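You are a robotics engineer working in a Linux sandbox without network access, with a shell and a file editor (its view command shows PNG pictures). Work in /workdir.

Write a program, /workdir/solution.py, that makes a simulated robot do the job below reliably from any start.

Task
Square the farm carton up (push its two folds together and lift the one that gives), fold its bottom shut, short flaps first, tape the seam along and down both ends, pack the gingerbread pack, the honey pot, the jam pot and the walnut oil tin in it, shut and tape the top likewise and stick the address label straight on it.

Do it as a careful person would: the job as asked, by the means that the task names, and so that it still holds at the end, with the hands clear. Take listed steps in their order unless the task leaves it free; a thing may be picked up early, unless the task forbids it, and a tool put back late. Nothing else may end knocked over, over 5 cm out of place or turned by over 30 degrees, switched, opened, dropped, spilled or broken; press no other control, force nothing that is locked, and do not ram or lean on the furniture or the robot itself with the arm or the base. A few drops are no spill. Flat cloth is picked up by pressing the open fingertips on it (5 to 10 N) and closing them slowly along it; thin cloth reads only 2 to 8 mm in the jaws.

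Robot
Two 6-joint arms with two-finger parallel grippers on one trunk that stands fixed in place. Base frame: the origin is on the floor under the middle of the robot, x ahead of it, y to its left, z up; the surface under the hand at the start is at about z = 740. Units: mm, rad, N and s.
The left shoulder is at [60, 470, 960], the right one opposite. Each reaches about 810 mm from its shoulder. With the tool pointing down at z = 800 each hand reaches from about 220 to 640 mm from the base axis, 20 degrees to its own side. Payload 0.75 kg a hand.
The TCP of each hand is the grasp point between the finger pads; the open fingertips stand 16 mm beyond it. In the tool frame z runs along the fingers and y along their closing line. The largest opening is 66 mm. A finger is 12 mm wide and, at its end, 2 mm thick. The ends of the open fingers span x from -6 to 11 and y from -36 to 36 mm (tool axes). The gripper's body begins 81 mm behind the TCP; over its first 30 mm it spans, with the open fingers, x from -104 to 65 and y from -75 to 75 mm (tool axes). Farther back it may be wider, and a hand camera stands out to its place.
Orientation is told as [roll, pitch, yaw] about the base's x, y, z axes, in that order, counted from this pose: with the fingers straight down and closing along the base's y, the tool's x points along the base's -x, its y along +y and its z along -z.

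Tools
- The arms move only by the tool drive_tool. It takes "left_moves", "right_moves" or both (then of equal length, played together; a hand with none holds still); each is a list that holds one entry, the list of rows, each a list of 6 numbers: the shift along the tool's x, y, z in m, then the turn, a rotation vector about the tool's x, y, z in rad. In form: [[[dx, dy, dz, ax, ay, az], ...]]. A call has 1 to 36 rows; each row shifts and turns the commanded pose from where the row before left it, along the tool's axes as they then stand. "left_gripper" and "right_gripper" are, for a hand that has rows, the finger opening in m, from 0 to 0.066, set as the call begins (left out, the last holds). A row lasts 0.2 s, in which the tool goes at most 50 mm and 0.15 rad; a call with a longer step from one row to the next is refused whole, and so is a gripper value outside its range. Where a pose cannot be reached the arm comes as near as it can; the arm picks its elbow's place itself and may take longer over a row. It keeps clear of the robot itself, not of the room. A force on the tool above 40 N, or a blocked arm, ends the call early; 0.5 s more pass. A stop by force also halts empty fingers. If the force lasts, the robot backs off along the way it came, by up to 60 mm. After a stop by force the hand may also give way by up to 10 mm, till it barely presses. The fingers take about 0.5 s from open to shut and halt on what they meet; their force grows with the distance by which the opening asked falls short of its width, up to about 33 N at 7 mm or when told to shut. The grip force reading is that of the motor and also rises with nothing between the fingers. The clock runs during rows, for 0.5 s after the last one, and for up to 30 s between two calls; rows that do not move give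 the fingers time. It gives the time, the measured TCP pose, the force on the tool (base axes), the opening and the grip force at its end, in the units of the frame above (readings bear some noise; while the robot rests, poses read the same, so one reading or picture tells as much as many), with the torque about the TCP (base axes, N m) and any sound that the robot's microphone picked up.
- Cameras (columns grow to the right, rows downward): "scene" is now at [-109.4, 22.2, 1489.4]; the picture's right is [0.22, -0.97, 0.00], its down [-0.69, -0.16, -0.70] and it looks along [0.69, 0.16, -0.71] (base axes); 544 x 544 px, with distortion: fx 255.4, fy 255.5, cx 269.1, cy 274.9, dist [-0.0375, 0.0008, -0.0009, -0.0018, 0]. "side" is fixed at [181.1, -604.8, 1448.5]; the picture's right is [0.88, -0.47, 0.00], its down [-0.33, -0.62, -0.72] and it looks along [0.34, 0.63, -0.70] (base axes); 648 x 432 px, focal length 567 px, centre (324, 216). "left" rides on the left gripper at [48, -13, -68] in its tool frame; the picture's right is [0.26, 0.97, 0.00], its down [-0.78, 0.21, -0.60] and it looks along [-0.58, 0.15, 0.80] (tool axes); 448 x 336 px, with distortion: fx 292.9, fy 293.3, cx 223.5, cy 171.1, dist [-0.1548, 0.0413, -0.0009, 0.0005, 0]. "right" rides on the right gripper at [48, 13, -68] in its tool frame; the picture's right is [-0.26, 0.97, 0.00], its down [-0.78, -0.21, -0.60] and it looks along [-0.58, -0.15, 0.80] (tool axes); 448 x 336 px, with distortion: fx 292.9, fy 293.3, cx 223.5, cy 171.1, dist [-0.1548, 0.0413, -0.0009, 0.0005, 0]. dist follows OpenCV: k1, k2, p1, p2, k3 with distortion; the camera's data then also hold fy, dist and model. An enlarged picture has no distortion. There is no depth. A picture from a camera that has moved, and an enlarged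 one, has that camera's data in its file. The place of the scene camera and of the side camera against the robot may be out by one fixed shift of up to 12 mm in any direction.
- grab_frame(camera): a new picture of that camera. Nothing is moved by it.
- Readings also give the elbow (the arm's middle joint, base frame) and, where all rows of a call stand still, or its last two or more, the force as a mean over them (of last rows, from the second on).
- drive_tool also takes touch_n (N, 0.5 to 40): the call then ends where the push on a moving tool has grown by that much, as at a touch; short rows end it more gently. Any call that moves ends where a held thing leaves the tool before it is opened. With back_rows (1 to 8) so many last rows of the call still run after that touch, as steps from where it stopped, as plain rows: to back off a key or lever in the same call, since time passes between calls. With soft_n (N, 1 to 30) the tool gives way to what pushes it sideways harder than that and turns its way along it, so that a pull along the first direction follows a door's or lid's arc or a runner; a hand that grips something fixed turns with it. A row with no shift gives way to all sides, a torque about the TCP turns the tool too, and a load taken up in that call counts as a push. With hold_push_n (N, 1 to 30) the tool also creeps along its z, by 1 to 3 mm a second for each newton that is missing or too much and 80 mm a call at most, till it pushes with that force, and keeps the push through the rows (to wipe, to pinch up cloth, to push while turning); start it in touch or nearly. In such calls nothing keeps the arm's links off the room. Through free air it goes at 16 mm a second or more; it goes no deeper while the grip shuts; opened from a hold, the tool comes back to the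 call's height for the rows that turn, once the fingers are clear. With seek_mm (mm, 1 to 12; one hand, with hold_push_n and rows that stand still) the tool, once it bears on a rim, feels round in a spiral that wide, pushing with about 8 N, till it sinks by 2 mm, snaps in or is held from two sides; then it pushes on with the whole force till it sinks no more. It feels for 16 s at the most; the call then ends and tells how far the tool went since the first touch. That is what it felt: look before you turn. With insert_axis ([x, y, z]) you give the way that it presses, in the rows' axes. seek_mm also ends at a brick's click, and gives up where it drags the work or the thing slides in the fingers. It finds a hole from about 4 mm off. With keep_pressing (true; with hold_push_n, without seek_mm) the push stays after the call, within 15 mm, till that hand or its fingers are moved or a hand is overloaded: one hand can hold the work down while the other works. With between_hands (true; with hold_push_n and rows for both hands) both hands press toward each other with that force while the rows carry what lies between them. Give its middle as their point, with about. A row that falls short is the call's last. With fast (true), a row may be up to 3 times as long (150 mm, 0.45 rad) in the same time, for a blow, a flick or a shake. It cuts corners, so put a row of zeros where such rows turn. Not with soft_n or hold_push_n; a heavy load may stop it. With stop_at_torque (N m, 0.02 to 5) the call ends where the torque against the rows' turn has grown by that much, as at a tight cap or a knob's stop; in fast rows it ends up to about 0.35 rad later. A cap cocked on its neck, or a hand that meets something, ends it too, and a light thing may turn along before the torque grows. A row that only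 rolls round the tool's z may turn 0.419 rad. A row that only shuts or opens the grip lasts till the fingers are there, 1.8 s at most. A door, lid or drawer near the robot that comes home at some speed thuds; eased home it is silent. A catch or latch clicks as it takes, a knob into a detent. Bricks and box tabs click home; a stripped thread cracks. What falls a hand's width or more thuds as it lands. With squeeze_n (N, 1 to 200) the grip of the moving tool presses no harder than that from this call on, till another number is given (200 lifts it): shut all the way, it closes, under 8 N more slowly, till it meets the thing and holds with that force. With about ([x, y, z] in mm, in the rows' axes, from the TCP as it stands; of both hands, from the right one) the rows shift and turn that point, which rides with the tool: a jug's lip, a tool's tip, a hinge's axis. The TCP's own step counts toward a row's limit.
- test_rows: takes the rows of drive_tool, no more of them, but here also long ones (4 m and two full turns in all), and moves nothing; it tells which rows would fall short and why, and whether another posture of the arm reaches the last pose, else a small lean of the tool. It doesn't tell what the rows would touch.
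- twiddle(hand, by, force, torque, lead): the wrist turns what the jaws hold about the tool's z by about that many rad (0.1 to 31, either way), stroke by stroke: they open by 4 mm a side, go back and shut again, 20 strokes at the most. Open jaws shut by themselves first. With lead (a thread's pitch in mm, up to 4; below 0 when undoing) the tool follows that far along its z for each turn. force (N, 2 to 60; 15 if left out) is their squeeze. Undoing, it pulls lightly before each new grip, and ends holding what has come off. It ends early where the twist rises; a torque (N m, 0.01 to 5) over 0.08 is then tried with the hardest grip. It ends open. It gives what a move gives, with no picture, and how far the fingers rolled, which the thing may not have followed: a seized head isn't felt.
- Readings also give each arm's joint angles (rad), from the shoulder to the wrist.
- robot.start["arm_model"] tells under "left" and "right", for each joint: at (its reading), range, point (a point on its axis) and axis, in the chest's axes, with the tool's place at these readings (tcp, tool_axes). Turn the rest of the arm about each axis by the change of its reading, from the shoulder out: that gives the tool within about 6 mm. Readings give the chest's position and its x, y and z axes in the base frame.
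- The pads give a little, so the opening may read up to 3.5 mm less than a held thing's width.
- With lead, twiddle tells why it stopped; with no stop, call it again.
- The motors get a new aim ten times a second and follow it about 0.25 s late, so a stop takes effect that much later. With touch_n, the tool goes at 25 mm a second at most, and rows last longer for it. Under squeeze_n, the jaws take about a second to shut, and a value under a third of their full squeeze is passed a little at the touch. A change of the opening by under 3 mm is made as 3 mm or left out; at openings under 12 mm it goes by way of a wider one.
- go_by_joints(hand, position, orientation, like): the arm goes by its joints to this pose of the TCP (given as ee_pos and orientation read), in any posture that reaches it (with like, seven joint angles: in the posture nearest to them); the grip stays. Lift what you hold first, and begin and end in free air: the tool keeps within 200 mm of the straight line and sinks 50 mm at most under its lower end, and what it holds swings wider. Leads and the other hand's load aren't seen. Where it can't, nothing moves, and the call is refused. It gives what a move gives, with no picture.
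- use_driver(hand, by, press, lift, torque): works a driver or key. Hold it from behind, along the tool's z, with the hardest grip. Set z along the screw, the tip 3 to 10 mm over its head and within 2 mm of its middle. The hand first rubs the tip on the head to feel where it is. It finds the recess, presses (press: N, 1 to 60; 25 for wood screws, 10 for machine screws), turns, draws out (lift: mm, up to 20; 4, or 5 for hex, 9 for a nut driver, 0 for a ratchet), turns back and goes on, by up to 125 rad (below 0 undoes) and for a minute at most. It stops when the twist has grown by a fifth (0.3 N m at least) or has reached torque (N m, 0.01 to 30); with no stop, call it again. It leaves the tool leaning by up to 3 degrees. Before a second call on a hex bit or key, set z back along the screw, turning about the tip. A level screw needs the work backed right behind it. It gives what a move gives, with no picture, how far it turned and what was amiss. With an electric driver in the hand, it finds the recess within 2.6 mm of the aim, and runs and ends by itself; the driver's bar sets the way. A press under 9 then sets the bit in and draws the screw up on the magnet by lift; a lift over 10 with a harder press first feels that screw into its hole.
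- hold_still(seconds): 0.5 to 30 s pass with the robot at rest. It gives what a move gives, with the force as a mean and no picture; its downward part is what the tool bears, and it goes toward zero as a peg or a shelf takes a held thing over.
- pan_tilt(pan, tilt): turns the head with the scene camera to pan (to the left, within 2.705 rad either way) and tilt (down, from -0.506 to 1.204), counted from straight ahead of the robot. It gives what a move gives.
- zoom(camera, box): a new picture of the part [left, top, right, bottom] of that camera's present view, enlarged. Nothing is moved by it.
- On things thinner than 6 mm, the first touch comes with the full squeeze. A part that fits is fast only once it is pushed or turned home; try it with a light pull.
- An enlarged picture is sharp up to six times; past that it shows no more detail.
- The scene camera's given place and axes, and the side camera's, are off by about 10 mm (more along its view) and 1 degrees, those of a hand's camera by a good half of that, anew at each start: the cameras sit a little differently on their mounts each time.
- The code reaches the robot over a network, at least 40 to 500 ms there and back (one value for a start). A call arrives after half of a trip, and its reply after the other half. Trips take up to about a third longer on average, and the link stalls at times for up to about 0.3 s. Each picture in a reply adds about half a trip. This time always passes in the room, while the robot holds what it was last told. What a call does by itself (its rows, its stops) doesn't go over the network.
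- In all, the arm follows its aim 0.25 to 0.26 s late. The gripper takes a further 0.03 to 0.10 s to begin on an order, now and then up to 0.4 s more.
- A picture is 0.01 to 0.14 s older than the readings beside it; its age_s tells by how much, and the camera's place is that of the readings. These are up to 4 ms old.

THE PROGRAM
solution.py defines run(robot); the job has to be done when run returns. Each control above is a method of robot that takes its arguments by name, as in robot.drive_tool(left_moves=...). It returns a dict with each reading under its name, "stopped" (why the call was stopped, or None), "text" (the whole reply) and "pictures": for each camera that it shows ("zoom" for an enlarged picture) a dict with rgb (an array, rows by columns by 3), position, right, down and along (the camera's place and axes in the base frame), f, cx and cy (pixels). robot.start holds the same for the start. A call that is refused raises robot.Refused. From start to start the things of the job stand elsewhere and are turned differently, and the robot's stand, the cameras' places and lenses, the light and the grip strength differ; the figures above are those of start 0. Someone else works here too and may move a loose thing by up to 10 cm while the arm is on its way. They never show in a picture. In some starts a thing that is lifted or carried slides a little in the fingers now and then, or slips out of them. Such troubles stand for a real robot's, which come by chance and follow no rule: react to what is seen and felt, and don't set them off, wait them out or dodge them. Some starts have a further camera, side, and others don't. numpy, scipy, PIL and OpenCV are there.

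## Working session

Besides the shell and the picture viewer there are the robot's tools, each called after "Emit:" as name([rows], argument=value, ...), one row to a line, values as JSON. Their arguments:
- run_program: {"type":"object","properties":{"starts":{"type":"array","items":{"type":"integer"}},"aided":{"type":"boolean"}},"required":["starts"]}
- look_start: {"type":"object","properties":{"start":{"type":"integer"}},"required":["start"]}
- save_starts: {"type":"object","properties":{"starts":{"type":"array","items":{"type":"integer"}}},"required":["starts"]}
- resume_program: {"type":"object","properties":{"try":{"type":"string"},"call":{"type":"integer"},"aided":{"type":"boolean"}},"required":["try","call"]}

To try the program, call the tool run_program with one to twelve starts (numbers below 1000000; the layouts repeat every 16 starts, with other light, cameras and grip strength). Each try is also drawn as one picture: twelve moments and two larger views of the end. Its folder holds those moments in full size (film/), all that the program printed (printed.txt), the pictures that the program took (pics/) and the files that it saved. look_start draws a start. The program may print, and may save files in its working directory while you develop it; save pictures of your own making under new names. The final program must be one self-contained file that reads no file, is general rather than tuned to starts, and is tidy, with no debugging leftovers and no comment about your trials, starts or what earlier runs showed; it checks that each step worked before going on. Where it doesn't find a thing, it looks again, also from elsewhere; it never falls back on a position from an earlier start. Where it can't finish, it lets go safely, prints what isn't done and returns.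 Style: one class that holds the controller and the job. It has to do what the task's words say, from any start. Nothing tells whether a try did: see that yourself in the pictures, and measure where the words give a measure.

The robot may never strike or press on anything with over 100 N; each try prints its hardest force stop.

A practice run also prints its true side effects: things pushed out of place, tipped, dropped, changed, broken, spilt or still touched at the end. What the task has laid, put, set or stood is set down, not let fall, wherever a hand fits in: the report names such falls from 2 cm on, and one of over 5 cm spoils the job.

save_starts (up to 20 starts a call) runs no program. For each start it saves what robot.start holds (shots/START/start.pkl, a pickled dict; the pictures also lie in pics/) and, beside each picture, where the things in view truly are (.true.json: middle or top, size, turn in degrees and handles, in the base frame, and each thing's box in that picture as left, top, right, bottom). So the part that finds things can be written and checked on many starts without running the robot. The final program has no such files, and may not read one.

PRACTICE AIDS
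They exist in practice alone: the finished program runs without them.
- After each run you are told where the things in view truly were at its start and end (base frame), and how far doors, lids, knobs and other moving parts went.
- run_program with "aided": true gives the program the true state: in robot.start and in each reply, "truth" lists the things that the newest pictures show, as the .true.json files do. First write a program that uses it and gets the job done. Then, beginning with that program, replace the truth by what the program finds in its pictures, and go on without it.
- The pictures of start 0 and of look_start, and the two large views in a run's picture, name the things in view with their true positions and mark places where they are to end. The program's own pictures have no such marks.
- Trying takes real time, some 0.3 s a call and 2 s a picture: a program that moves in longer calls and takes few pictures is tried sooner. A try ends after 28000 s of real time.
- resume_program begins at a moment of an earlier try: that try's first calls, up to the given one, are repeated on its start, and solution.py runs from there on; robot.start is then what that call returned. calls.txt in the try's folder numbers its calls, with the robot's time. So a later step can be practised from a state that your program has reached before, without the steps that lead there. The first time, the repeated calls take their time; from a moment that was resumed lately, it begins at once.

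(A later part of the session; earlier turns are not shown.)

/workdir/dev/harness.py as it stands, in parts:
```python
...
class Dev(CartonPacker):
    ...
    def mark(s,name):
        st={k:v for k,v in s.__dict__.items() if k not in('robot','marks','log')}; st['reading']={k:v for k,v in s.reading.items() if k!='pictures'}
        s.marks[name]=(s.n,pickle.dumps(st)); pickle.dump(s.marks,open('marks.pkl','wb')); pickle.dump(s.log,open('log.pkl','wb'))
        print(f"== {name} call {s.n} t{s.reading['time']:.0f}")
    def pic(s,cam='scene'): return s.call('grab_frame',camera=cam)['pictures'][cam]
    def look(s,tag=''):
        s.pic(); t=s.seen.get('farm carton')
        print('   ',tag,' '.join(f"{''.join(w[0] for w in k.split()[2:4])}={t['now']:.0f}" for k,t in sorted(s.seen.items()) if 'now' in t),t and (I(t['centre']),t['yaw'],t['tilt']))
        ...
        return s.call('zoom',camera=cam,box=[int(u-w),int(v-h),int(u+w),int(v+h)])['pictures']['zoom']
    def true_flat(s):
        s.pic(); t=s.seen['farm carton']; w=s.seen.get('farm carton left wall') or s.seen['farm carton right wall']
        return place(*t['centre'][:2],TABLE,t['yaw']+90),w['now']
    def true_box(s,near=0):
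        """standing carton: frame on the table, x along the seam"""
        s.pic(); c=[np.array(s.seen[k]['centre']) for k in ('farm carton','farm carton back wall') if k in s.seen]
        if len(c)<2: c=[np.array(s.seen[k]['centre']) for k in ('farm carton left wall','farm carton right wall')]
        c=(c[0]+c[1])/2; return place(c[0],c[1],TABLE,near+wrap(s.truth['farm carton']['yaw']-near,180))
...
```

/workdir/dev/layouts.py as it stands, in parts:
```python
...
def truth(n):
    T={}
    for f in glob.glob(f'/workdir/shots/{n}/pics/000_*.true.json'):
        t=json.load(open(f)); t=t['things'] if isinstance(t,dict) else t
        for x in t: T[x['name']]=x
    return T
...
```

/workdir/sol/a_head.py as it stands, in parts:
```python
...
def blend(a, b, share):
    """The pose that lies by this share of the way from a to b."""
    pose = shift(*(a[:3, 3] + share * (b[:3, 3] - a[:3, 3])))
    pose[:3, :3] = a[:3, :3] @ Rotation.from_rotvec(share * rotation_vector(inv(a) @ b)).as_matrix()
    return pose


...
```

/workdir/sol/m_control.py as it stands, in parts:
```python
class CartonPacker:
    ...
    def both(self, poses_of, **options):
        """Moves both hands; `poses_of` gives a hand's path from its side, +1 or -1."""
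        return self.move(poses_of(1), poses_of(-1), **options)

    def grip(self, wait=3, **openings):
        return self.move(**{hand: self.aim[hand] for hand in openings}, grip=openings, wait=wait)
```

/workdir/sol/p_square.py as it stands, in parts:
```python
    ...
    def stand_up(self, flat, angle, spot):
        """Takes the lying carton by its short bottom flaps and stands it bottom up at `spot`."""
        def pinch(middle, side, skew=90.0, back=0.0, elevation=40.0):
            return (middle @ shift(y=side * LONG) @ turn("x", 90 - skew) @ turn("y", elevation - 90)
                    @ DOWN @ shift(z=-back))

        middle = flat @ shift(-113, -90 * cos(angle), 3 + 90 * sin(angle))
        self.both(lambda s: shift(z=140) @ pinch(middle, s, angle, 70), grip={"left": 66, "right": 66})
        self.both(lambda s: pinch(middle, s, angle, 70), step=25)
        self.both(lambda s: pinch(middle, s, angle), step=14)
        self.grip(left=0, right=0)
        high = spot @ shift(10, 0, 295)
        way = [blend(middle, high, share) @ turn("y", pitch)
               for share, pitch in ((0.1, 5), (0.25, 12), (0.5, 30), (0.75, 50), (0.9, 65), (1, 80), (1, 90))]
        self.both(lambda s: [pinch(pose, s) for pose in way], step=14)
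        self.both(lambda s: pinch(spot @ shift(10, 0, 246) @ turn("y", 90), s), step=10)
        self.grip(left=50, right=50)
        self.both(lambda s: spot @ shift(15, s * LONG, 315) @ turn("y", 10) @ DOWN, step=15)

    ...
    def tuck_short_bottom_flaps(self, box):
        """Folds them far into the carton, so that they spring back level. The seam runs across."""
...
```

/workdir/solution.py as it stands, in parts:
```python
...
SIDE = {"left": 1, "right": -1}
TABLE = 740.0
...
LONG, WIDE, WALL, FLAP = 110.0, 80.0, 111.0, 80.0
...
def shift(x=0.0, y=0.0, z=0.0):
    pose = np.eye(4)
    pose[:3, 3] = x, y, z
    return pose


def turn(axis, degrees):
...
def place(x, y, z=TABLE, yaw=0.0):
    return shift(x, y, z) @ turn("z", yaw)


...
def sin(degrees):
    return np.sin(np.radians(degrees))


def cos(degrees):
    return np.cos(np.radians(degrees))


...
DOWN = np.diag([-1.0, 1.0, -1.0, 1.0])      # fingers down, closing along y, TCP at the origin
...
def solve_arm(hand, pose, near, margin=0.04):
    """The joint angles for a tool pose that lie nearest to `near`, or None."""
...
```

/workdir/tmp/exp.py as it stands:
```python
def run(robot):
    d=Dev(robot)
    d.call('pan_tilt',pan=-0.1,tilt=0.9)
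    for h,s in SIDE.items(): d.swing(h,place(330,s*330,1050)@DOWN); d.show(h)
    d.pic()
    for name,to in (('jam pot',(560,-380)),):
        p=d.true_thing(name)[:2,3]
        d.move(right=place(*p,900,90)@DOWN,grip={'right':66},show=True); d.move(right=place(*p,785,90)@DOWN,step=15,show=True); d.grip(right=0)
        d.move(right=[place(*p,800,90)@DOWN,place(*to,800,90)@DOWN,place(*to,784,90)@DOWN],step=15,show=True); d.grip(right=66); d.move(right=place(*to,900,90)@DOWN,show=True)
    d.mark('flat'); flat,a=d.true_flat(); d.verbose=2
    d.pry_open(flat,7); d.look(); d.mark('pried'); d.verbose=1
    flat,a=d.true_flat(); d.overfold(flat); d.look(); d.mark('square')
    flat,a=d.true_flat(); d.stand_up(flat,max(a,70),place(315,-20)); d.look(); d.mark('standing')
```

View /workdir/start0/pics/000_scene.png

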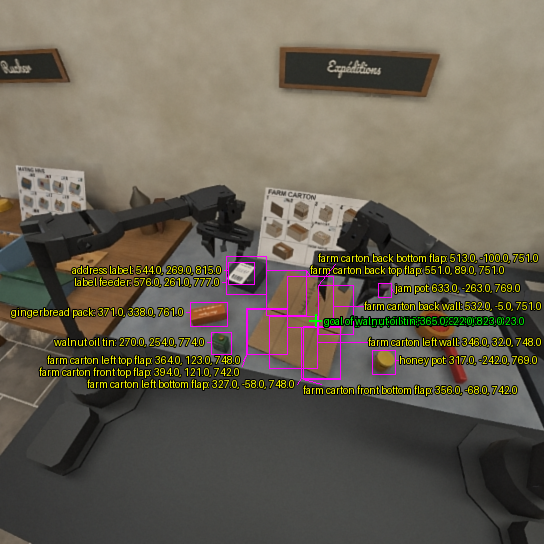

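```bash
cd /workdir && cat > tmp/t1.py <<'E'
import runpy,numpy as np
G=runpy.run_path('solution.py'); globals().update(G)
def pinch(middle, side, skew=90.0, back=0.0, elevation=40.0):
    return (middle @ shift(y=side * LONG) @ turn("x", 90 - skew) @ turn("y", elevation - 90) @ DOWN @ shift(z=-back))
for X in (380,400,420,440):
  for ang in (70,78):
    for el in (40,50):
      flat=place(X,-40,TABLE,0); middle = flat @ shift(-113, -90 * cos(ang), 3 + 90 * sin(ang))
      o=[]
      for h,s in SIDE.items():
        for P in (shift(z=140)@pinch(middle,s,ang,70,el),pinch(middle,s,ang,70,el),pinch(middle,s,ang,0,el)):
            q=solve_arm(h,P,np.zeros(6),0.0); o.append('None' if q is None else str(np.round(q[2:],1)))
      print(X,ang,el,' '.join(o))
E
python3 tmp/t1.py
```

```text
380 70 40 [ 1.3 -0.9  1.7  1.5] [ 1.4 -0.9  1.4  1.7] [ 1.5 -1.   1.3  1.8] [ 2.4  2.1 -1.1 -0.9] [ 2.6  1.7 -0.9 -0.2] [ 2.5  1.4 -0.8 -0. ]
380 70 50 [ 1.1 -0.7  1.7  1.4] [ 1.4 -0.7  1.4  1.6] [ 1.5 -0.8  1.3  1.6] [ 2.3 -0.8  1.   1.9] [ 2.6  1.8 -0.7 -0.5] [ 2.5  1.4 -0.6 -0.1]
380 78 40 [ 1.5 -0.9  1.5  1.6] [ 1.6 -0.9  1.3  1.9] [ 1.7 -1.   1.2  2. ] [ 2.2 -1.   1.2  2.1] [ 2.4  1.9 -0.9 -0.5] [ 2.4  1.6 -0.8 -0.3]
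380 78 50 [ 1.3 -0.7  1.6  1.5] [ 1.6 -0.7  1.3  1.7] [ 1.6 -0.8  1.1  1.8] [ 2.2 -0.8  1.1  1.8] [ 2.4  2.  -0.8 -0.8] [ 2.4  1.7 -0.6 -0.5]
400 70 40 [ 1.3 -0.9  1.6  1.4] [ 1.4 -0.9  1.4  1.7] [ 1.5 -1.   1.3  1.8] [ 2.4  2.1 -1.  -0.9] [ 2.5  1.6 -0.8 -0.2] [ 2.5  1.3 -0.8 -0. ]
400 70 50 [ 1.1 -0.7  1.7  1.3] [ 1.3 -0.7  1.4  1.6] [ 1.4 -0.8  1.3  1.6] [ 2.3 -0.8  0.9  1.9] [ 2.5  1.8 -0.6 -0.5] [ 2.5  1.3 -0.5 -0.2]
400 78 40 [ 1.5 -0.9  1.5  1.6] [ 1.6 -0.9  1.3  1.9] [ 1.7 -1.   1.1  1.9] [ 2.2 -1.   1.1  2. ] [ 2.4  1.8 -0.9 -0.5] [ 2.4  1.5 -0.8 -0.3]
400 78 50 [ 1.3 -0.7  1.5  1.4] [ 1.6 -0.8  1.3  1.7] [ 1.6 -0.8  1.1  1.7] [ 2.1 -0.8  1.   1.8] [ 2.4  2.  -0.7 -0.8] [ 2.3  1.7 -0.6 -0.6]
420 70 40 [ 1.3 -0.9  1.6  1.4] [ 1.4 -0.9  1.4  1.7] [ 1.5 -1.   1.2  1.7] [ 2.3  2.1 -1.  -1. ] [ 2.5  1.6 -0.8 -0.2] [ 2.4  1.2 -0.7 -0. ]
420 70 50 [ 1.1 -0.7  1.7  1.3] [ 1.3 -0.8  1.4  1.5] [ 1.4 -0.8  1.2  1.6] [ 2.3 -0.8  0.8  1.8] [ 2.5  1.7 -0.6 -0.5] [ 2.4  1.3 -0.5 -0.2]
420 78 40 [ 1.4 -0.9  1.5  1.6] [ 1.6 -1.   1.2  1.9] [ 1.6 -1.   1.1  1.9] [ 2.2 -1.   1.1  2. ] [ 2.4  1.8 -0.9 -0.5] [ 2.3  1.5 -0.8 -0.3]
420 78 50 [ 1.3 -0.7  1.5  1.4] [ 1.5 -0.8  1.2  1.7] [ 1.6 -0.8  1.1  1.7] [ 2.1 -0.8  1.   1.7] [ 2.4  2.  -0.7 -0.8] [ 2.3  1.7 -0.6 -0.6]
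440 70 40 [ 1.3 -0.9  1.6  1.4] [ 1.4 -0.9  1.4  1.7] [ 1.5 -1.   1.2  1.7] [ 2.3  2.1 -0.9 -1. ] [ 2.5  1.5 -0.8 -0.2] [ 2.4  1.2 -0.7 -0. ]
440 70 50 [ 1.1 -0.8  1.7  1.2] [ 1.3 -0.8  1.4  1.5] [ 1.4 -0.8  1.2  1.5] [ 2.3 -0.8  0.8  1.7] [ 2.5  1.7 -0.5 -0.5] [ 2.4  1.2 -0.5 -0.2]
440 78 40 [ 1.4 -0.9  1.4  1.5] [ 1.6 -1.   1.2  1.8] [ 1.6 -1.1  1.1  1.9] [ 2.2 -1.   1.   2. ] [ 2.4  1.7 -0.8 -0.5] [ 2.3  1.5 -0.7 -0.4]
440 78 50 [ 1.3 -0.7  1.5  1.4] [ 1.5 -0.8  1.2  1.6] [ 1.6 -0.9  1.1  1.7] [ 2.1 -0.7  0.9  1.7] [ 2.4  2.  -0.6 -0.9] [ 2.3  1.7 -0.5 -0.6]
```

```bash
cd /workdir && python3 - <<'E'
import re
p='sol/p_square.py'; s=open(p).read()
old=s[s.index("        def pinch(middle, side, skew"):s.index("        self.grip(left=0, right=0)\n        high")]
new='''        def pinch(middle, side, back=0.0):
            return middle @ shift(y=side * LONG) @ turn("y", -50) @ DOWN @ shift(z=-back)

        def between_flaps(up):
            return flat @ shift(-113, -up * cos(angle), 3 + up * sin(angle))

        middle = between_flaps(90)
        before = shift(*(between_flaps(125)[:2, 3] - middle[:2, 3])) @ middle
        self.both(lambda s: shift(z=140) @ pinch(before, s, 70), grip={"left": 66, "right": 66})
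        self.both(lambda s: pinch(before, s, 70), step=25)
        self.both(lambda s: pinch(middle, s), step=14)
'''
open(p,'w').write(s.replace(old,new))
E
cp tmp/exp.py tmp/e1.py; cat >> tmp/e1.py <<'E'
    box=d.true_box(-90); d.tuck_short_bottom_flaps(box); d.look(); d.mark('tucked')
E
dev/b 12 < tmp/e1.py
```

```text
DRY FAIL Failed("the left hand can't reach [ 325.   90. 1035.]") ['run:flat,a=d.true_flat(); d.stand_up(flat,max(a,70),place(315,-20)); d.loo', 'stand_up:self.both(lambda s: [pinch(pose, s) for pose in way], step=14)', 'both:return self.move(poses_of(1), poses_of(-1), **options)']
```

```bash
cd /workdir && cat > tmp/t1.py <<'E'
import runpy,numpy as np
G=runpy.run_path('solution.py'); globals().update(G)
G['solve_arm'].__globals__['JOINT_HIGH'][4]=3
def pinch(middle, side, el=40,back=0.0):
    return middle @ shift(y=side * LONG) @ turn("y", el-90) @ DOWN @ shift(z=-back)
for el in (30,40):
 for x in (315,330,345):
  for z in (295,246):
    for pitch in (80,90):
      o=[]
      for h,s in SIDE.items():
        q=solve_arm(h,pinch(place(x,-20)@shift(10,0,z)@turn('y',pitch),s,el),np.array([0,0,0,0,1.5,0]),0.0); o.append('None' if q is None else str(np.round(q,2)))
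      print(el,x,z,pitch,' '.join(o))
E
python3 tmp/t1.py; grep -n "" runs/027_start12/calls.txt | sed -n 66,80p | cut -c1-150
```

```text
30 315 295 80 [0.85 0.55 0.89 0.28 1.92 0.92] [0.8  0.42 1.11 0.26 1.85 0.84]
30 315 295 90 [0.81 0.66 0.76 0.42 2.07 0.95] [0.75 0.51 1.   0.38 1.99 0.84]
30 315 246 80 [0.85 0.54 1.07 0.26 1.76 0.87] [0.8  0.43 1.26 0.25 1.7  0.8 ]
30 315 246 90 [0.81 0.64 0.95 0.39 1.91 0.87] [0.75 0.52 1.16 0.36 1.85 0.78]
30 330 295 80 [0.83 0.61 0.8  0.28 1.97 0.91] [0.77 0.46 1.04 0.25 1.89 0.82]
30 330 295 90 [0.79 0.73 0.63 0.43 2.13 0.95] [0.73 0.57 0.92 0.38 2.04 0.84]
30 330 246 80 [0.83 0.59 1.   0.26 1.79 0.86] [0.77 0.47 1.2  0.24 1.73 0.78]
30 330 246 90 [0.79 0.69 0.86 0.39 1.95 0.87] [0.73 0.56 1.08 0.36 1.88 0.77]
30 345 295 80 [0.81 0.67 0.69 0.28 2.02 0.9 ] [0.75 0.51 0.96 0.25 1.92 0.81]
30 345 295 90 [0.77 0.83 0.44 0.45 2.22 0.98] [0.71 0.62 0.81 0.38 2.08 0.84]
30 345 246 80 [0.81 0.63 0.91 0.26 1.83 0.85] [0.75 0.51 1.13 0.24 1.76 0.77]
30 345 246 90 [0.77 0.75 0.75 0.39 2.   0.87] [0.71 0.61 1.   0.35 1.92 0.77]
40 315 295 80 [0.81 0.66 0.76 0.42 2.07 0.95] [0.75 0.51 1.   0.38 1.99 0.84]
40 315 295 90 [0.77 0.77 0.62 0.59 2.21 1.01] [0.71 0.61 0.91 0.52 2.13 0.88]
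40 315 246 80 [0.81 0.64 0.95 0.39 1.91 0.87] [0.75 0.52 1.16 0.36 1.85 0.78]
40 315 246 90 [0.77 0.74 0.83 0.53 2.05 0.9 ] [0.71 0.61 1.06 0.48 1.99 0.79]
40 330 295 80 [0.79 0.73 0.63 0.43 2.13 0.95] [0.73 0.57 0.92 0.38 2.04 0.84]
40 330 295 90 [0.75 0.88 0.4  0.63 2.3  1.07] [0.69 0.67 0.8  0.52 2.17 0.88]
40 330 246 80 [0.79 0.69 0.86 0.39 1.95 0.87] [0.73 0.56 1.08 0.36 1.88 0.77]
40 330 246 90 [0.75 0.81 0.71 0.53 2.1  0.91] [0.69 0.67 0.97 0.48 2.03 0.79]
40 345 295 80 [0.77 0.83 0.44 0.45 2.22 0.98] [0.71 0.62 0.81 0.38 2.08 0.84]
40 345 295 90 None [0.68 0.74 0.67 0.54 2.23 0.9 ]
40 345 246 80 [0.77 0.75 0.75 0.39 2.   0.87] [0.71 0.61 1.   0.35 1.92 0.77]
40 345 246 90 [0.73 0.89 0.55 0.55 2.18 0.94] [0.68 0.72 0.87 0.48 2.08 0.8 ]
66:66 115.8 s grab_frame
67:67 118.0 s drive_tool
68:68 118.2 s grab_frame
69:69 120.9 s drive_tool
70:70 121.1 s grab_frame
71:71 123.9 s drive_tool
72:72 124.0 s grab_frame
73:73 126.4 s drive_tool
74:74 126.7 s grab_frame
75:75 126.9 s grab_frame
76:76 129.0 s drive_tool
77:77 129.2 s grab_frame
78:78 129.5 s grab_frame
```

```bash
cd /workdir && python3 - <<'E'
p='sol/p_square.py'; s=open(p).read()
old=s[s.index("        high = spot @ shift(10, 0, 295)"):s.index("        self.grip(left=50, right=50)\n        self.both(lambda s: spot @ shift(15")]
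new='''        way = []
        for pitch in range(0, 91, 10):
            pose = blend(middle, spot @ shift(10), min(1, pitch / 70))
            pose[2, 3] = TABLE + 249 * sin(pitch) + 92 * cos(pitch) + (20 if pitch < 80 else 10)
            way.append(pose @ turn("y", pitch))
        self.both(lambda s: [pinch(pose, s) for pose in way], step=14)
        self.both(lambda s: pinch(spot @ shift(10, 0, 246) @ turn("y", 90), s), step=6)
'''
open(p,'w').write(s.replace(old,new).replace('turn("y", -50) @ DOWN @ shift(z=-back)','turn("y", -52) @ DOWN @ shift(z=-back)'))
E
dev/b 12 < tmp/e1.py
```

```text
dry ok
```

Emit:
run_program(starts=[12], aided=true)

```text
start 12: the program crashed; ended at 20 s after 11 calls; force stops 0; side effects: none; picture: runs/037_start12/film.png
truly, at the start (base frame, mm): farm carton middle [400.0, -40.0, 742.0], turned -90.0 degrees; gingerbread pack middle [360.0, 322.0, 761.0], turned -69.0 degrees; farm carton inside top [350.0, -40.0, 823.0], turned -90.0 degrees; honey pot middle [310.0, -380.0, 769.0], turned -90.0 degrees; jam pot middle [384.0, -382.0, 769.0], turned -62.0 degrees; walnut oil tin middle [252.0, 181.0, 774.0], turned 102.0 degrees; address label middle [498.0, 200.0, 815.0], turned -90.0 degrees; label feeder middle [531.0, 200.0, 777.0], turned -90.0 degrees; farm carton left wall middle [400.0, -10.0, 748.0], turned to 2.0 degrees (shut 90.0, open 0.0); farm carton left bottom flap middle [308.0, -10.0, 748.0], turned to 0.0 degrees (shut 90.0, open 0.0); farm carton left top flap middle [492.0, -10.0, 748.0], turned to 0.0 degrees (shut 90.0, open 0.0); farm carton front bottom flap middle [304.0, -40.0, 742.0], turned to 0.0 degrees (shut 90.0, open 0.0); farm carton front top flap middle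 [496.0, -40.0, 742.0], turned to 0.0 degrees (shut 90.0, open 0.0); farm carton back bottom flap middle [304.0, -200.0, 751.0], turned to 0.0 degrees (shut 90.0, open 0.0); farm carton back wall middle [400.0, -200.0, 751.0], turned to 178.0 degrees (shut 90.0, open 0.0); farm carton back top flap middle [496.0, -200.0, 751.0], turned to 0.0 degrees (shut 90.0, open 0.0)
truly, at the end (base frame, mm): farm carton middle [400.0, -40.0, 742.0], turned -90.0 degrees; gingerbread pack middle [360.0, 322.0, 761.0], turned -69.0 degrees; farm carton inside top [350.0, -40.0, 823.0], turned -90.0 degrees; honey pot middle [310.0, -380.0, 769.0], turned -90.0 degrees; jam pot middle [560.0, -379.0, 769.0], turned -62.0 degrees; walnut oil tin middle [252.0, 181.0, 774.0], turned 102.0 degrees; address label middle [498.0, 200.0, 815.0], turned -90.0 degrees; red tape gun middle [419.0, -513.0, 769.0], turned 5.0 degrees; farm carton right top flap middle [492.0, -230.0, 745.0], turned to -0.0 degrees (shut 90.0, open 0.0); farm carton back top flap middle [496.0, -200.0, 751.0], turned to 0.0 degrees (shut 90.0, open 0.0); farm carton right wall middle [400.0, -230.0, 745.0], turned to 2.0 degrees (shut 90.0, open 0.0); farm carton back wall middle [400.0, -200.0, 751.0], turned to 178.0 degrees (shut 90.0, open 0.0); farm carton back bottom flap middle [304.0, -200.0, 751.0], turned to 0.0 degrees (shut 90.0, open 0.0); leaflet middle [809.0, -120.0, 873.0], turned -90.0 degrees; label feeder middle [531.0, 200.0, 777.0], turned -90.0 degrees; order book middle [790.0, -640.0, 749.0], turned -97.0 degrees
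truly, parts that move: farm carton left wall turns from 90 (shut) to 0 (open) degrees: 2 at the start, 2 to 2 on the way, 2 at the end; farm carton left bottom flap turns from 90 (shut) to 0 (open) degrees: 0 at the start, 0 to 0 on the way, 0 at the end; farm carton left top flap turns from 90 (shut) to 0 (open) degrees: 0 at the start, 0 to 0 on the way, 0 at the end; farm carton front bottom flap turns from 90 (shut) to 0 (open) degrees: 0 at the start, 0 to 0 on the way, 0 at the end; farm carton front top flap turns from 90 (shut) to 0 (open) degrees: 0 at the start, 0 to 0 on the way, 0 at the end; farm carton back bottom flap turns from 90 (shut) to 0 (open) degrees: 0 at the start, 0 to 0 on the way, 0 at the end; farm carton back wall turns from 90 (shut) to 0 (open) degrees: 178 at the start, 178 to 178 on the way, 178 at the end; farm carton back top flap turns from 90 (shut) to 0 (open) degrees: 0 at the start, 0 to 0 on the way, 0 at the end
#2 l p(329,330,1050) e(-1,0,0) r(0,0,0) F(8,-5,3) w65.9
#3 r p(330,-329,1050) e(0,1,0) r(0,0,0) F(7,4,4) w65.9
#5 r p(384,-384,899) e(0,-2,-1) r(0,0,0) F(-1,2,4) w65.9
#6 r p(383,-384,784) e(-1,-2,-1) r(0,0,0) F(2,0,4) w65.9
#8 r p(559,-381,783) e(-1,-1,-1) r(0,0,0) F(0,0,3) w50.5
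#10 r p(560,-382,900) e(0,-2,0) r(0,0,0) F(0,0,-5) w65.9
== flat call 10 t19
Traceback (most recent call last):
  File "solution.py", line 427, in run
    d.mark('flat'); flat,a=d.true_flat(); d.verbose=2
                           ~~~~~~~~~~~^^
  File "solution.py", line 409, in true_flat
    s.pic(); t=s.seen['farm carton']; w=s.seen.get('farm carton left wall') or s.seen['farm carton right wall']
                                                                               ~~~~~~^^^^^^^^^^^^^^^^^^^^^^^^^^
KeyError: 'farm carton right wall'
```

```bash
cd /workdir && cat $(ls -d runs/* | tail -1)/printed.txt
```

```text
#2 l p(329,330,1050) e(-1,0,0) r(0,0,0) F(8,-5,3) w65.9
#3 r p(330,-329,1050) e(0,1,0) r(0,0,0) F(7,4,4) w65.9
#5 r p(384,-384,899) e(0,-2,-1) r(0,0,0) F(-1,2,4) w65.9
#6 r p(383,-384,784) e(-1,-2,-1) r(0,0,0) F(2,0,4) w65.9
#8 r p(559,-381,783) e(-1,-1,-1) r(0,0,0) F(0,0,3) w50.5
#10 r p(560,-382,900) e(0,-2,0) r(0,0,0) F(0,0,-5) w65.9
== flat call 10 t19
Traceback (most recent call last):
  File "solution.py", line 427, in run
    d.mark('flat'); flat,a=d.true_flat(); d.verbose=2
                           ~~~~~~~~~~~^^
  File "solution.py", line 409, in true_flat
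    s.pic(); t=s.seen['farm carton']; w=s.seen.get('farm carton left wall') or s.seen['farm carton right wall']
                                                                               ~~~~~~^^^^^^^^^^^^^^^^^^^^^^^^^^
KeyError: 'farm carton right wall'
```

```bash
cd /workdir && cat tmp/last.sh tmp/mo.py; ls runs/037_start12/pics; tmp/last.sh 2 scene 2
```

```text
#!/bin/bash
# usage: last.sh cols pattern [tail n]
cd /workdir; D=$(ls -d runs/* | sort | tail -1); python3 tmp/mo.py tmp/m.png $1 $(ls $D/pics/*.png | grep -v /000_ | grep -E "$2" | tail -${3:-12}); echo $D
import sys
from PIL import Image, ImageDraw
out=sys.argv[1]; n=int(sys.argv[2]); fs=sys.argv[3:]
ims=[Image.open(f).convert('RGB') for f in fs]
W=max(i.size[0] for i in ims); H=max(i.size[1] for i in ims)
M=Image.new('RGB',(W*n,H*((len(ims)+n-1)//n)))
for i,im in enumerate(ims):
    M.paste(im,((i%n)*W,(i//n)*H)); ImageDraw.Draw(M).text(((i%n)*W+3,(i//n)*H+3),fs[i].split('/')[-1],fill=(0,255,255))
if M.size[0]>1700: M=M.resize((1700,int(M.size[1]*1700/M.size[0])),Image.LANCZOS)
M.save(out)
000_left.json
000_left.png
000_right.json
000_right.png
000_scene.json
000_scene.png
000_side.json
000_side.png
004_scene.json
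004_scene.png
013_scene.json
013_scene.png
runs/037_start12
```

View /workdir/tmp/m.png

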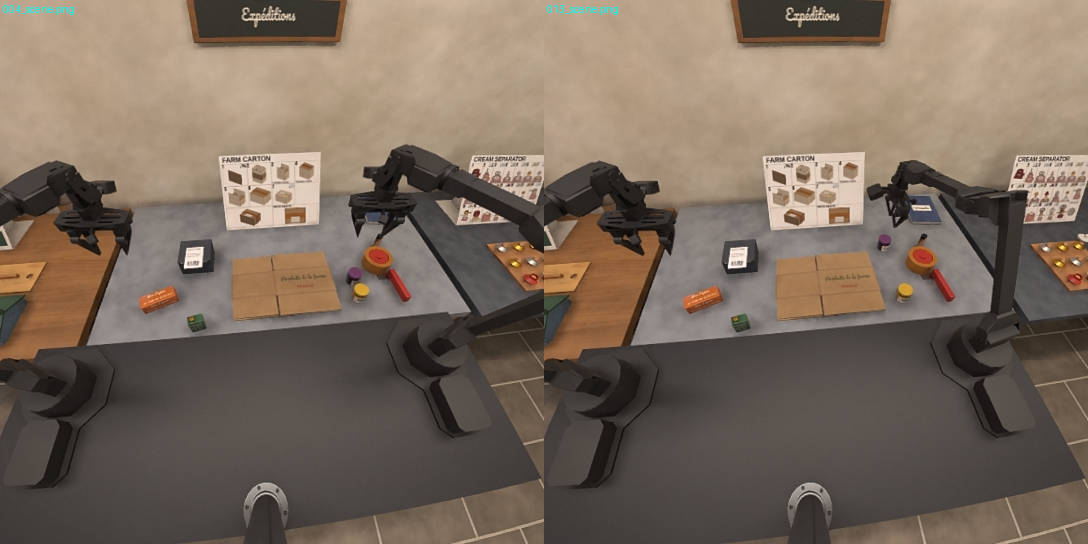

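```bash
cd /workdir && python3 - <<'E'
p='dev/harness.py'; s=open(p).read()
old=s[s.index("    def true_flat(s):"):s.index("    def true_box")]
new='''    def true_flat(s):
        s.pic(); t=s.truth['farm carton']; w=[v['now'] if 'back' not in k else 180-v['now'] for k,v in s.seen.items() if k.endswith('wall') and 'now' in v]
        if 'farm carton' not in s.seen or not w: print('   truth stale',list(s.seen))
        return place(*t['centre'][:2],TABLE,t['yaw']+90),(w[0] if w else 70)
'''
open(p,'w').write(s.replace(old,new))
E
dev/b 12 < tmp/e1.py
```

```text
dry ok
```

Emit:
run_program(starts=[12], aided=true)

```text
start 12: the program ran to its end; ended at 100 s after 43 calls; force stops 1, the hardest at 47 N; side effects: none; picture: runs/038_start12/film.png
truly, at the start (base frame, mm): farm carton middle [400.0, -40.0, 742.0], turned -90.0 degrees; gingerbread pack middle [360.0, 322.0, 761.0], turned -69.0 degrees; farm carton inside top [350.0, -40.0, 823.0], turned -90.0 degrees; honey pot middle [310.0, -380.0, 769.0], turned -90.0 degrees; jam pot middle [384.0, -382.0, 769.0], turned -62.0 degrees; walnut oil tin middle [252.0, 181.0, 774.0], turned 102.0 degrees; address label middle [498.0, 200.0, 815.0], turned -90.0 degrees; label feeder middle [531.0, 200.0, 777.0], turned -90.0 degrees; farm carton left wall middle [400.0, -10.0, 748.0], turned to 2.0 degrees (shut 90.0, open 0.0); farm carton left bottom flap middle [308.0, -10.0, 748.0], turned to 0.0 degrees (shut 90.0, open 0.0); farm carton left top flap middle [492.0, -10.0, 748.0], turned to 0.0 degrees (shut 90.0, open 0.0); farm carton front bottom flap middle [304.0, -40.0, 742.0], turned to 0.0 degrees (shut 90.0, open 0.0); farm carton front top flap middle [496.0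, -40.0, 742.0], turned to 0.0 degrees (shut 90.0, open 0.0); farm carton back bottom flap middle [304.0, -200.0, 751.0], turned to 0.0 degrees (shut 90.0, open 0.0); farm carton back wall middle [400.0, -200.0, 751.0], turned to 178.0 degrees (shut 90.0, open 0.0); farm carton back top flap middle [496.0, -200.0, 751.0], turned to 0.0 degrees (shut 90.0, open 0.0)
truly, at the end (base frame, mm): farm carton middle [254.0, -14.0, 876.0], turned -49.0 degrees; gingerbread pack middle [360.0, 322.0, 761.0], turned -69.0 degrees; farm carton inside top [316.0, 40.0, 926.0], turned -49.0 degrees; honey pot middle [310.0, -380.0, 769.0], turned -90.0 degrees; jam pot middle [559.0, -379.0, 769.0], turned -63.0 degrees; walnut oil tin middle [252.0, 181.0, 774.0], turned 102.0 degrees; address label middle [498.0, 200.0, 815.0], turned -90.0 degrees; farm carton left bottom flap middle [264.0, 69.0, 969.0], turned to 2.8 degrees (shut 90.0, open 0.0); farm carton right bottom flap middle [407.0, -97.0, 969.0], turned to 2.7 degrees (shut 90.0, open 0.0); farm carton front bottom flap middle [254.0, -14.0, 973.0], turned to -0.4 degrees (shut 90.0, open 0.0); farm carton back bottom flap middle [417.0, -14.0, 973.0], turned to -0.5 degrees (shut 90.0, open 0.0); farm carton left wall middle [264.0, 71.0, 876.0], turned to 48.1 degrees (shut 90.0, open 0.0); farm carton right wall middle [408.0, -99.0, 876.0], turned to 48.1 degrees (shut 90.0, open 0.0); farm carton back wall middle [417.0, -14.0, 876.0], turned to 131.9 degrees (shut 90.0, open 0.0); farm carton left top flap middle [264.0, 71.0, 784.0], turned to 0.0 degrees (shut 90.0, open 0.0); farm carton right top flap middle [407.0, -100.0, 784.0], turned to -0.7 degrees (shut 90.0, open 0.0)
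truly, parts that move: farm carton left wall turns from 90 (shut) to 0 (open) degrees: 2 at the start, 2 to 132.3 on the way, 48.1 at the end; farm carton left bottom flap turns from 90 (shut) to 0 (open) degrees: 0 at the start, -1.4 to 9.5 on the way, 2.8 at the end; farm carton left top flap turns from 90 (shut) to 0 (open) degrees: 0 at the start, 0 to 0 on the way, 0 at the end; farm carton front bottom flap turns from 90 (shut) to 0 (open) degrees: 0 at the start, -8.2 to 1.1 on the way, -0.4 at the end; farm carton front top flap turns from 90 (shut) to 0 (open) degrees: 0 at the start, -0.1 to 0.9 on the way, -0.1 at the end; farm carton back bottom flap turns from 90 (shut) to 0 (open) degrees: 0 at the start, -2 to 0 on the way, -0.5 at the end; farm carton back wall turns from 90 (shut) to 0 (open) degrees: 178 at the start, 47.7 to 178 on the way, 131.9 at the end; farm carton back top flap turns from 90 (shut) to 0 (open) degrees: 0 at the start, 0 to 0 on the way, 0 at the end
#2 l p(330,330,1050) e(0,0,0) r(0,0,0) F(8,-5,3) w65.9
#3 r p(330,-329,1050) e(0,1,0) r(0,0,0) F(7,4,4) w65.9
#5 r p(384,-384,899) e(0,-2,-1) r(0,0,0) F(0,1,4) w65.9
#6 r p(383,-384,784) e(-1,-2,-2) r(0,0,0) F(2,0,4) w65.9
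#8 r p(559,-381,783) e(-1,-1,-1) r(0,0,0) F(-6,0,5) w50.5
#10 r p(560,-382,900) e(0,-2,0) r(0,0,0) F(0,0,-5) w65.9
== flat call 10 t20
#12 l p(389,91,884) e(-1,0,0) r(0,0,0) F(-7,6,2) w0.0
#12 r p(391,-337,884) e(1,-1,0) r(0,0,0) F(8,0,-2) w0.0
#13 l p(387,92,774) e(-3,1,-1) r(0,0,0) F(-2,3,4) w0.0
#13 r p(388,-337,775) e(-2,-1,-1) r(0,0,0) F(1,0,3) w0.0
  #14 STOPPED stopped in row 5 (right hand): the force on the tool passed its limit at 47 N (the readings are from after the
#14 l p(389,90,758) e(0,0,0) r(0,0,0) F(-2,1,3) w0.0
#14 r p(392,-336,756) e(0,0,0) r(0,0,0) F(1,0,0) w0.0
#15 r p(390,-330,765) e(0,0,2) r(0,0,0) F(-4,-1,5) w0.0
#16 r p(394,-314,765) e(4,-4,2) r(0,0,-1) F(-6,-6,3) w0.0
#17 r p(401,-305,765) e(11,-19,2) r(-1,-1,-2) F(-6,-25,9) w0.0
#18 r p(401,-299,801) e(11,-19,3) r(-1,-1,-2) F(-1,-20,-2) w0.0
     bb=0 bt=0 bw=165 fb=0 ft=0 lb=0 lt=0 lw=15 rb=-0 ('(408,-26,742)', -91.0, 0)
== pried call 19 t37
     bb=0 bt=0 bw=105 ft=1 lb=0 lt=0 lw=75 rb=-0 ('(409,-38,742)', -94.0, 0)
== square call 27 t65
     bb=0 bt=0 bw=97 fb=1 lb=-1 lt=0 lw=83 rb=1 rw=83 ('(229,-12,876)', -87.0, 90)
== standing call 37 t85
     bb=-0 bw=132 fb=-0 ft=-0 lb=3 lt=0 lw=48 rb=3 rw=48 ('(254,-14,876)', -49.0, 90)
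== tucked call 43 t100
```

```bash
cd /workdir && cat $(ls -d runs/* | tail -1)/printed.txt | tail -n +7;  tmp/last.sh 3 scene 6
```

```text
== flat call 10 t20
#12 l p(389,91,884) e(-1,0,0) r(0,0,0) F(-7,6,2) w0.0
#12 r p(391,-337,884) e(1,-1,0) r(0,0,0) F(8,0,-2) w0.0
#13 l p(387,92,774) e(-3,1,-1) r(0,0,0) F(-2,3,4) w0.0
#13 r p(388,-337,775) e(-2,-1,-1) r(0,0,0) F(1,0,3) w0.0
  #14 STOPPED stopped in row 5 (right hand): the force on the tool passed its limit at 47 N (the readings are from after the
#14 l p(389,90,758) e(0,0,0) r(0,0,0) F(-2,1,3) w0.0
#14 r p(392,-336,756) e(0,0,0) r(0,0,0) F(1,0,0) w0.0
#15 r p(390,-330,765) e(0,0,2) r(0,0,0) F(-4,-1,5) w0.0
#16 r p(394,-314,765) e(4,-4,2) r(0,0,-1) F(-6,-6,3) w0.0
#17 r p(401,-305,765) e(11,-19,2) r(-1,-1,-2) F(-6,-25,9) w0.0
#18 r p(401,-299,801) e(11,-19,3) r(-1,-1,-2) F(-1,-20,-2) w0.0
     bb=0 bt=0 bw=165 fb=0 ft=0 lb=0 lt=0 lw=15 rb=-0 ('(408,-26,742)', -91.0, 0)
== pried call 19 t37
     bb=0 bt=0 bw=105 ft=1 lb=0 lt=0 lw=75 rb=-0 ('(409,-38,742)', -94.0, 0)
== square call 27 t65
     bb=0 bt=0 bw=97 fb=1 lb=-1 lt=0 lw=83 rb=1 rw=83 ('(229,-12,876)', -87.0, 90)
== standing call 37 t85
     bb=-0 bw=132 fb=-0 ft=-0 lb=3 lt=0 lw=48 rb=3 rw=48 ('(254,-14,876)', -49.0, 90)
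== tucked call 43 t100
runs/038_start12
```

View /workdir/runs/038_start12/film.png

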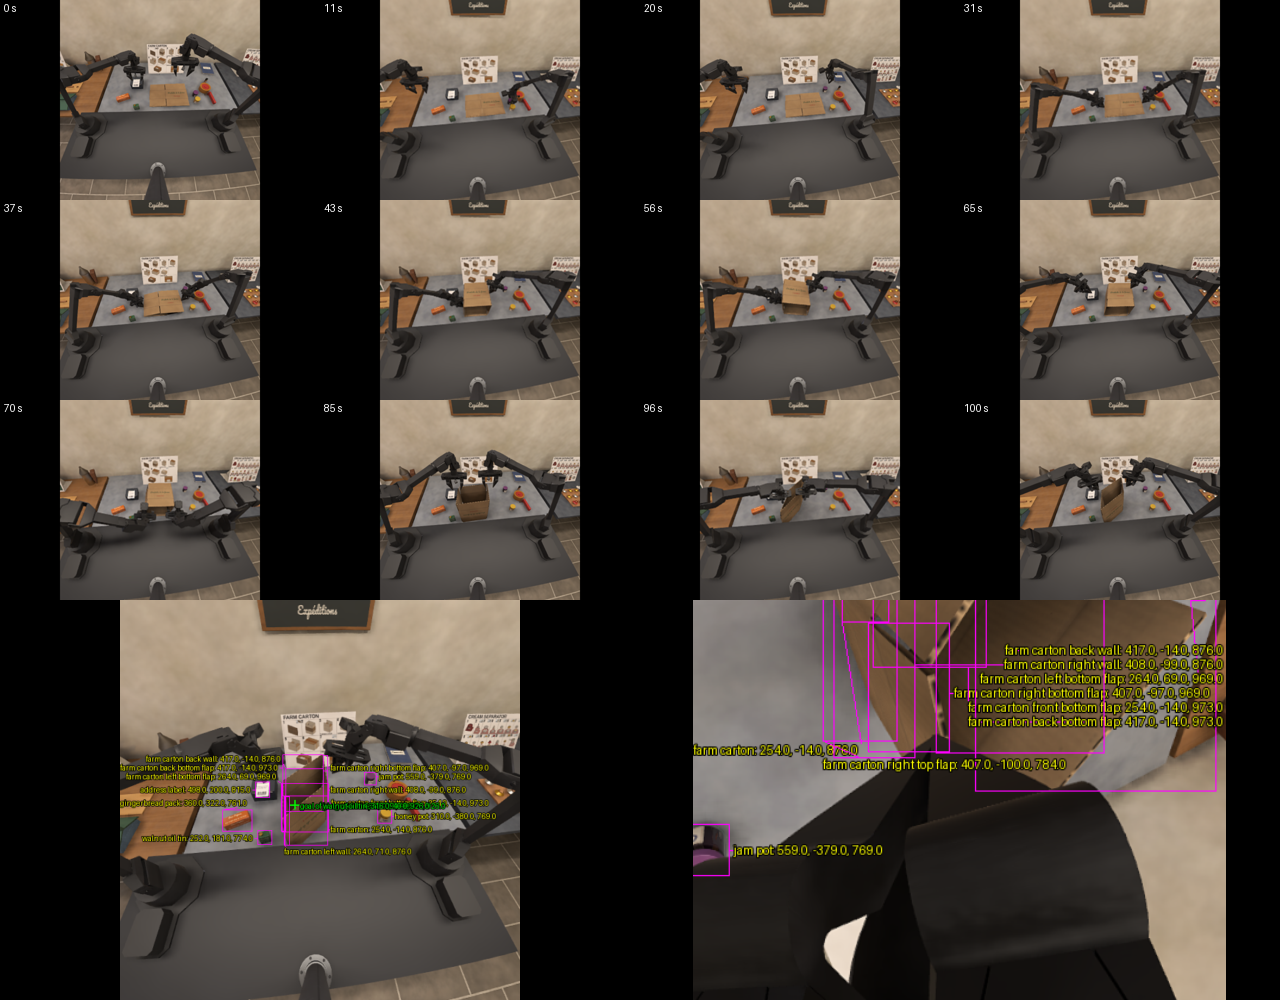

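```bash
cd /workdir && ls runs/038_start12 runs/038_start12/film; tail -8 runs/038_start12/calls.txt; ls runs/029_start12 runs/031_start12; tail -25 runs/031_start12/solution.py 2>/dev/null
```

```text
runs/038_start12:
calls.txt
film
film.png
log.pkl
marks.pkl
pics
printed.txt
solution.py

runs/038_start12/film:
00_0s.png
01_11s.png
02_20s.png
03_31s.png
04_37s.png
05_43s.png
06_56s.png
07_65s.png
08_70s.png
09_85s.png
10_96s.png
11_100s.png
36 84.7 s drive_tool
37 84.8 s grab_frame
38 85.1 s grab_frame
39 87.8 s drive_tool
40 89.3 s drive_tool
41 95.8 s drive_tool
42 99.7 s drive_tool
43 99.8 s grab_frame
runs/029_start12:
calls.txt
film
film.png
log.pkl
pics
printed.txt
solution.py

runs/031_start12:
calls.txt
film
film.png
log.pkl
pics
printed.txt
solution.py
    a=np.radians(al); u=A([np.cos(a),0,-np.sin(a)]); v=A([np.sin(a),0,np.cos(a)])
    return rz(yaw)@np.column_stack([u,v,np.cross(u,v)])
def guntool(roller,G,gam=39,gu=-55):
    g=np.radians(gam); u,v,w=G.T
    R=frame(np.sin(g)*u-np.cos(g)*w,y=v)
    return A(roller)+G@A([gu-141,33,0]),R
def palm(h,beta,phi,C=np.eye(3)):
    """tool pressing on a side wall, beta down from the y axis, swung phi about it"""
    s=SIDE[h]; b=np.radians(beta)
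    return C@rot([0,1,0],-phi)@frame([0,-s*np.cos(b),-np.sin(b)],x=[0,0,-1])
def boxframe(d):
    """bottom-up carton: centre of the closed face, rotation"""
    s=d.seen; a,b=A(s['farm carton']['centre']),A(s['farm carton back wall']['centre'])
    c=(a+b)/2; return A([c[0],c[1],928.]),rz(s['farm carton']['yaw']+90)
def run(robot):
    d=Dev(robot,'029_start12',97)
    d.pic('scene'); o,C=boxframe(d)
    def push(y,z,lean):
        return {h:tip(o+C@A([12,s*y,z]),C@rot([0,1,0],-14)@rot([1,0,0],-s*lean)@down(0)) for h,s in SIDE.items()}
    def seq(L,**k):
        W=[push(*x) for x in L]; d.move(**{h:[w[h] for w in W] for h in SIDE},**k)
    seq([(55,30,22),(58,-20,18),(72,-42,12)],step=12,still=1); d.pic('scene'); d.angles()
    for w in ((82,-45,6),(90,-45,1),(97,-42,-2)):
        seq([w],step=5,turn=0.04,still=1); d.pic('scene'); d.angles()
    seq([(80,-42,8),(60,-20,18),(55,40,22),(80,120,22)],step=12,still=1); d.pic('scene'); d.angles()
```

```bash
cd /workdir && sed -n '/^def run/,$p' runs/029_start12/solution.py; cat runs/029_start12/printed.txt; sed -n '/^def run/,$p' runs/028_start12/solution.py; cat runs/028_start12/printed.txt | cut -c1-200
```

```text
def run(robot):
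    d=Dev(robot,'027_start12',78)
    d.move(**{h:d.cmd[h] for h in SIDE},grip={'left':50,'right':50},still=3)
    d.move(**{h:(d.cmd[h][0]+[10,0,65],rot([0,1,0],15)@down(0)) for h in SIDE},step=15)
    d.pic('scene'); d.angles(); o,C=boxframe(d)
    def push(ph,lean,r=62,off=0):
        a=np.radians(ph)
        return {h:tip(o+C@A([10,s*(110-r*np.sin(a)+off*np.cos(a)),r*np.cos(a)+off*np.sin(a)]),C@rot([0,1,0],-12)@rot([1,0,0],-s*lean)@down(0)) for h,s in SIDE.items()}
    def seq(L,**k):
        W=[push(*x) for x in L]; d.move(**{h:[w[h] for w in W] for h in SIDE},**k)
    d.move(**push(0,40,125,35),grip={'left':0,'right':0})
    d.move(**push(0,40,62,30),step=20); d.pic('scene'); d.angles()
    seq([(0,40,62,4),(20,38,62,4),(40,35,62,4)],step=10,still=1); d.pic('scene'); d.angles()
    seq([(55,32,62,4),(70,28,62,4),(90,25,62,2)],step=10,still=1); d.pic('scene'); d.angles()
    seq([(105,20,62,0),(120,15,62,0)],step=8,still=1); d.pic('scene'); d.angles()
    seq([(135,15,62,0),(145,15,62,0)],step=8,still=1); d.pic('scene'); d.angles(); d.pic('side')
    seq([(120,15,62,0),(90,20,62,0),(60,25,62,20),(30,30,90,20),(10,30,130,20)],step=12,still=1); d.pic('scene'); d.angles();d.zoomat('scene',o,3)
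#79 t132 l p(322,110,987) e(2,0,2) er(0,0,0) F(6,-4,4) w49.6
#79 t132 r p(321,-109,990) e(1,1,4) er(0,0,0) F(2,0,2) w49.6
#80 t133 l p(331,109,1039) e(1,-1,-11) er(1,1,0) F(4,-4,0) w49.6
#80 t133 r p(332,-109,1037) e(2,1,-13) er(-1,2,0) F(6,5,1) w49.6
    bb=0.0 bw=96.4 fb=0.2 lb=1.5 lt=0.0 lw=83.6 rb=1.4 rt=0.2 rw=83.6 ([232.0, 9.0, 876.0], -88.0, 90)
#82 t136 l p(316,156,1062) e(0,-2,-2) er(1,1,0) F(7,-6,2) w0.0
#82 t136 r p(327,-150,1061) e(1,2,-4) er(-1,1,1) F(7,6,2) w0.0
#83 t137 l p(316,154,1012) e(0,1,10) er(0,-1,0) F(2,1,5) w0.0
#83 t137 r p(326,-148,1010) e(0,0,8) er(0,0,0) F(2,-1,4) w0.0
    bb=0.0 bw=96.4 fb=0.2 lb=1.5 lt=0.0 lw=83.6 rb=1.4 rt=0.2 rw=83.6 ([232.0, 9.0, 876.0], -88.0, 90)
#85 t140 l p(319,91,995) e(1,6,4) er(0,-1,0) F(-6,13,-1) w0.0
#85 t140 r p(325,-85,993) e(2,-5,3) er(0,0,0) F(-6,-11,-2) w0.0
    bb=-1.5 bw=95.8 fb=-1.4 lb=36.9 lt=0.0 lw=84.3 rb=36.6 rt=0.2 rw=84.2 ([235.0, 7.0, 876.0], -88.0, 90)
#87 t142 l p(321,61,951) e(3,4,7) er(0,-1,0) F(-4,10,2) w0.0
#87 t142 r p(323,-54,951) e(1,-2,7) er(0,0,0) F(-4,-9,3) w0.0
    bb=-1.5 bw=92.4 fb=-1.5 lb=88.7 lt=0.0 lw=87.6 rb=87.3 rt=0.2 rw=87.6 ([236.0, 3.0, 876.0], -89.0, 90)
#89 t145 l p(319,64,921) e(1,1,8) er(-1,-1,0) F(-4,7,2) w0.0
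#89 t145 r p(322,-56,920) e(0,1,8) er(1,-1,0) F(-4,-7,3) w0.0
    bb=-1.5 bw=92.4 fb=-1.5 lb=119.1 lt=0.0 lw=87.6 rb=116.0 rt=0.2 rw=87.6 ([236.0, 3.0, 876.0], -89.0, 90)
#91 t147 l p(319,76,901) e(1,-6,9) er(-1,-1,-1) F(5,-10,10) w0.0
#91 t147 r p(323,-66,905) e(0,10,12) er(1,-2,2) F(3,11,12) w0.0
    bb=-1.2 bw=92.4 fb=-1.5 lb=140.6 lt=0.0 lw=87.6 rb=132.8 rt=0.2 rw=87.6 ([235.0, 2.0, 876.0], -89.0, 90)
#94 t152 l p(316,117,1062) e(-1,-1,-11) er(1,1,0) F(0,-1,-5) w0.0
#94 t152 r p(324,-110,1061) e(-1,2,-12) er(-1,1,0) F(0,2,-5) w0.0
    bb=-1.3 bw=92.4 fb=-1.4 lb=76.4 lt=0.0 lw=87.6 rb=72.3 rt=0.2 rw=87.6 ([233.0, 3.0, 876.0], -89.0, 90)
def run(robot):
    d=Dev(robot,'027_start12',78)
    d.move(**{h:d.cmd[h] for h in SIDE},grip={'left':50,'right':50},still=3)
    d.move(**{h:d.cmd[h][0]-d.cmd[h][1][:,2]*30+[0,0,45] for h in SIDE},step=15)
    d.pic('scene'); d.angles(); o,C=boxframe(d)
    def push(ph,lean,r=62,off=0):
        a=np.radians(ph)
        return {h:tip(o+C@A([10,s*(110-r*np.sin(a)+off*np.cos(a)),r*np.cos(a)+off*np.sin(a)]),C@rot([0,1,0],-12)@rot([1,0,0],-s*lean)@down(0)) for h,s in SIDE.items()}
    def seq(L,**k):
        W=[push(*x) for x in L]; d.move(**{h:[w[h] for w in W] for h in SIDE},**k)
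    d.move(**push(0,40,125,35),grip={'left':0,'right':0})
    d.move(**push(0,40,62,30),step=20); d.pic('scene'); d.angles()
    seq([(0,40,62,4),(20,38,62,4),(40,35,62,4)],step=10,still=1); d.pic('scene'); d.angles()
    seq([(55,32,62,4),(70,28,62,4),(90,25,62,2)],step=10,still=1); d.pic('scene'); d.angles()
    seq([(105,20,62,0),(120,15,62,0)],step=8,still=1); d.pic('scene'); d.angles()
    seq([(135,15,62,0),(145,15,62,0)],step=8,still=1); d.pic('scene'); d.angles(); d.pic('side')
    seq([(120,15,62,0),(90,20,62,0),(60,25,62,20),(30,30,90,20),(10,30,130,20)],step=12,still=1); d.pic('scene'); d.angles();d.zoomat('scene',o,3)
#79 t132 l p(322,110,987) e(2,0,2) er(0,0,0) F(6,-4,4) w49.6
#79 t132 r p(321,-109,990) e(1,1,4) er(0,0,0) F(2,0,2) w49.6
Traceback (most recent call last):
  File "solution.py", line 185, in run
    d.move(**{h:d.cmd[h][0]-d.cmd[h][1][:,2]*30+[0,0,45] for h in SIDE},step=15)
    ~~~~~~^^^^^^^^^^^^^^^^^^^^^^^^^^^^^^^^^^^^^^^^^^^^^^^^^^^^^^^^^^^^^^^^^^^^^^
  File "solution.py", line 114, in move
    if short: s.save(); raise RuntimeError(str(short))
                        ^^^^^^^^^^^^^^^^^^^^^^^^^^^^^^
RuntimeError: [('left hand out of reach, approached as far as the arm can', 'row 4 (row 4: joint 5 at its end (1 is at the shoulder); short by 5.0 mm and 0.0 rad)'), ('right hand out of reach, approac
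```

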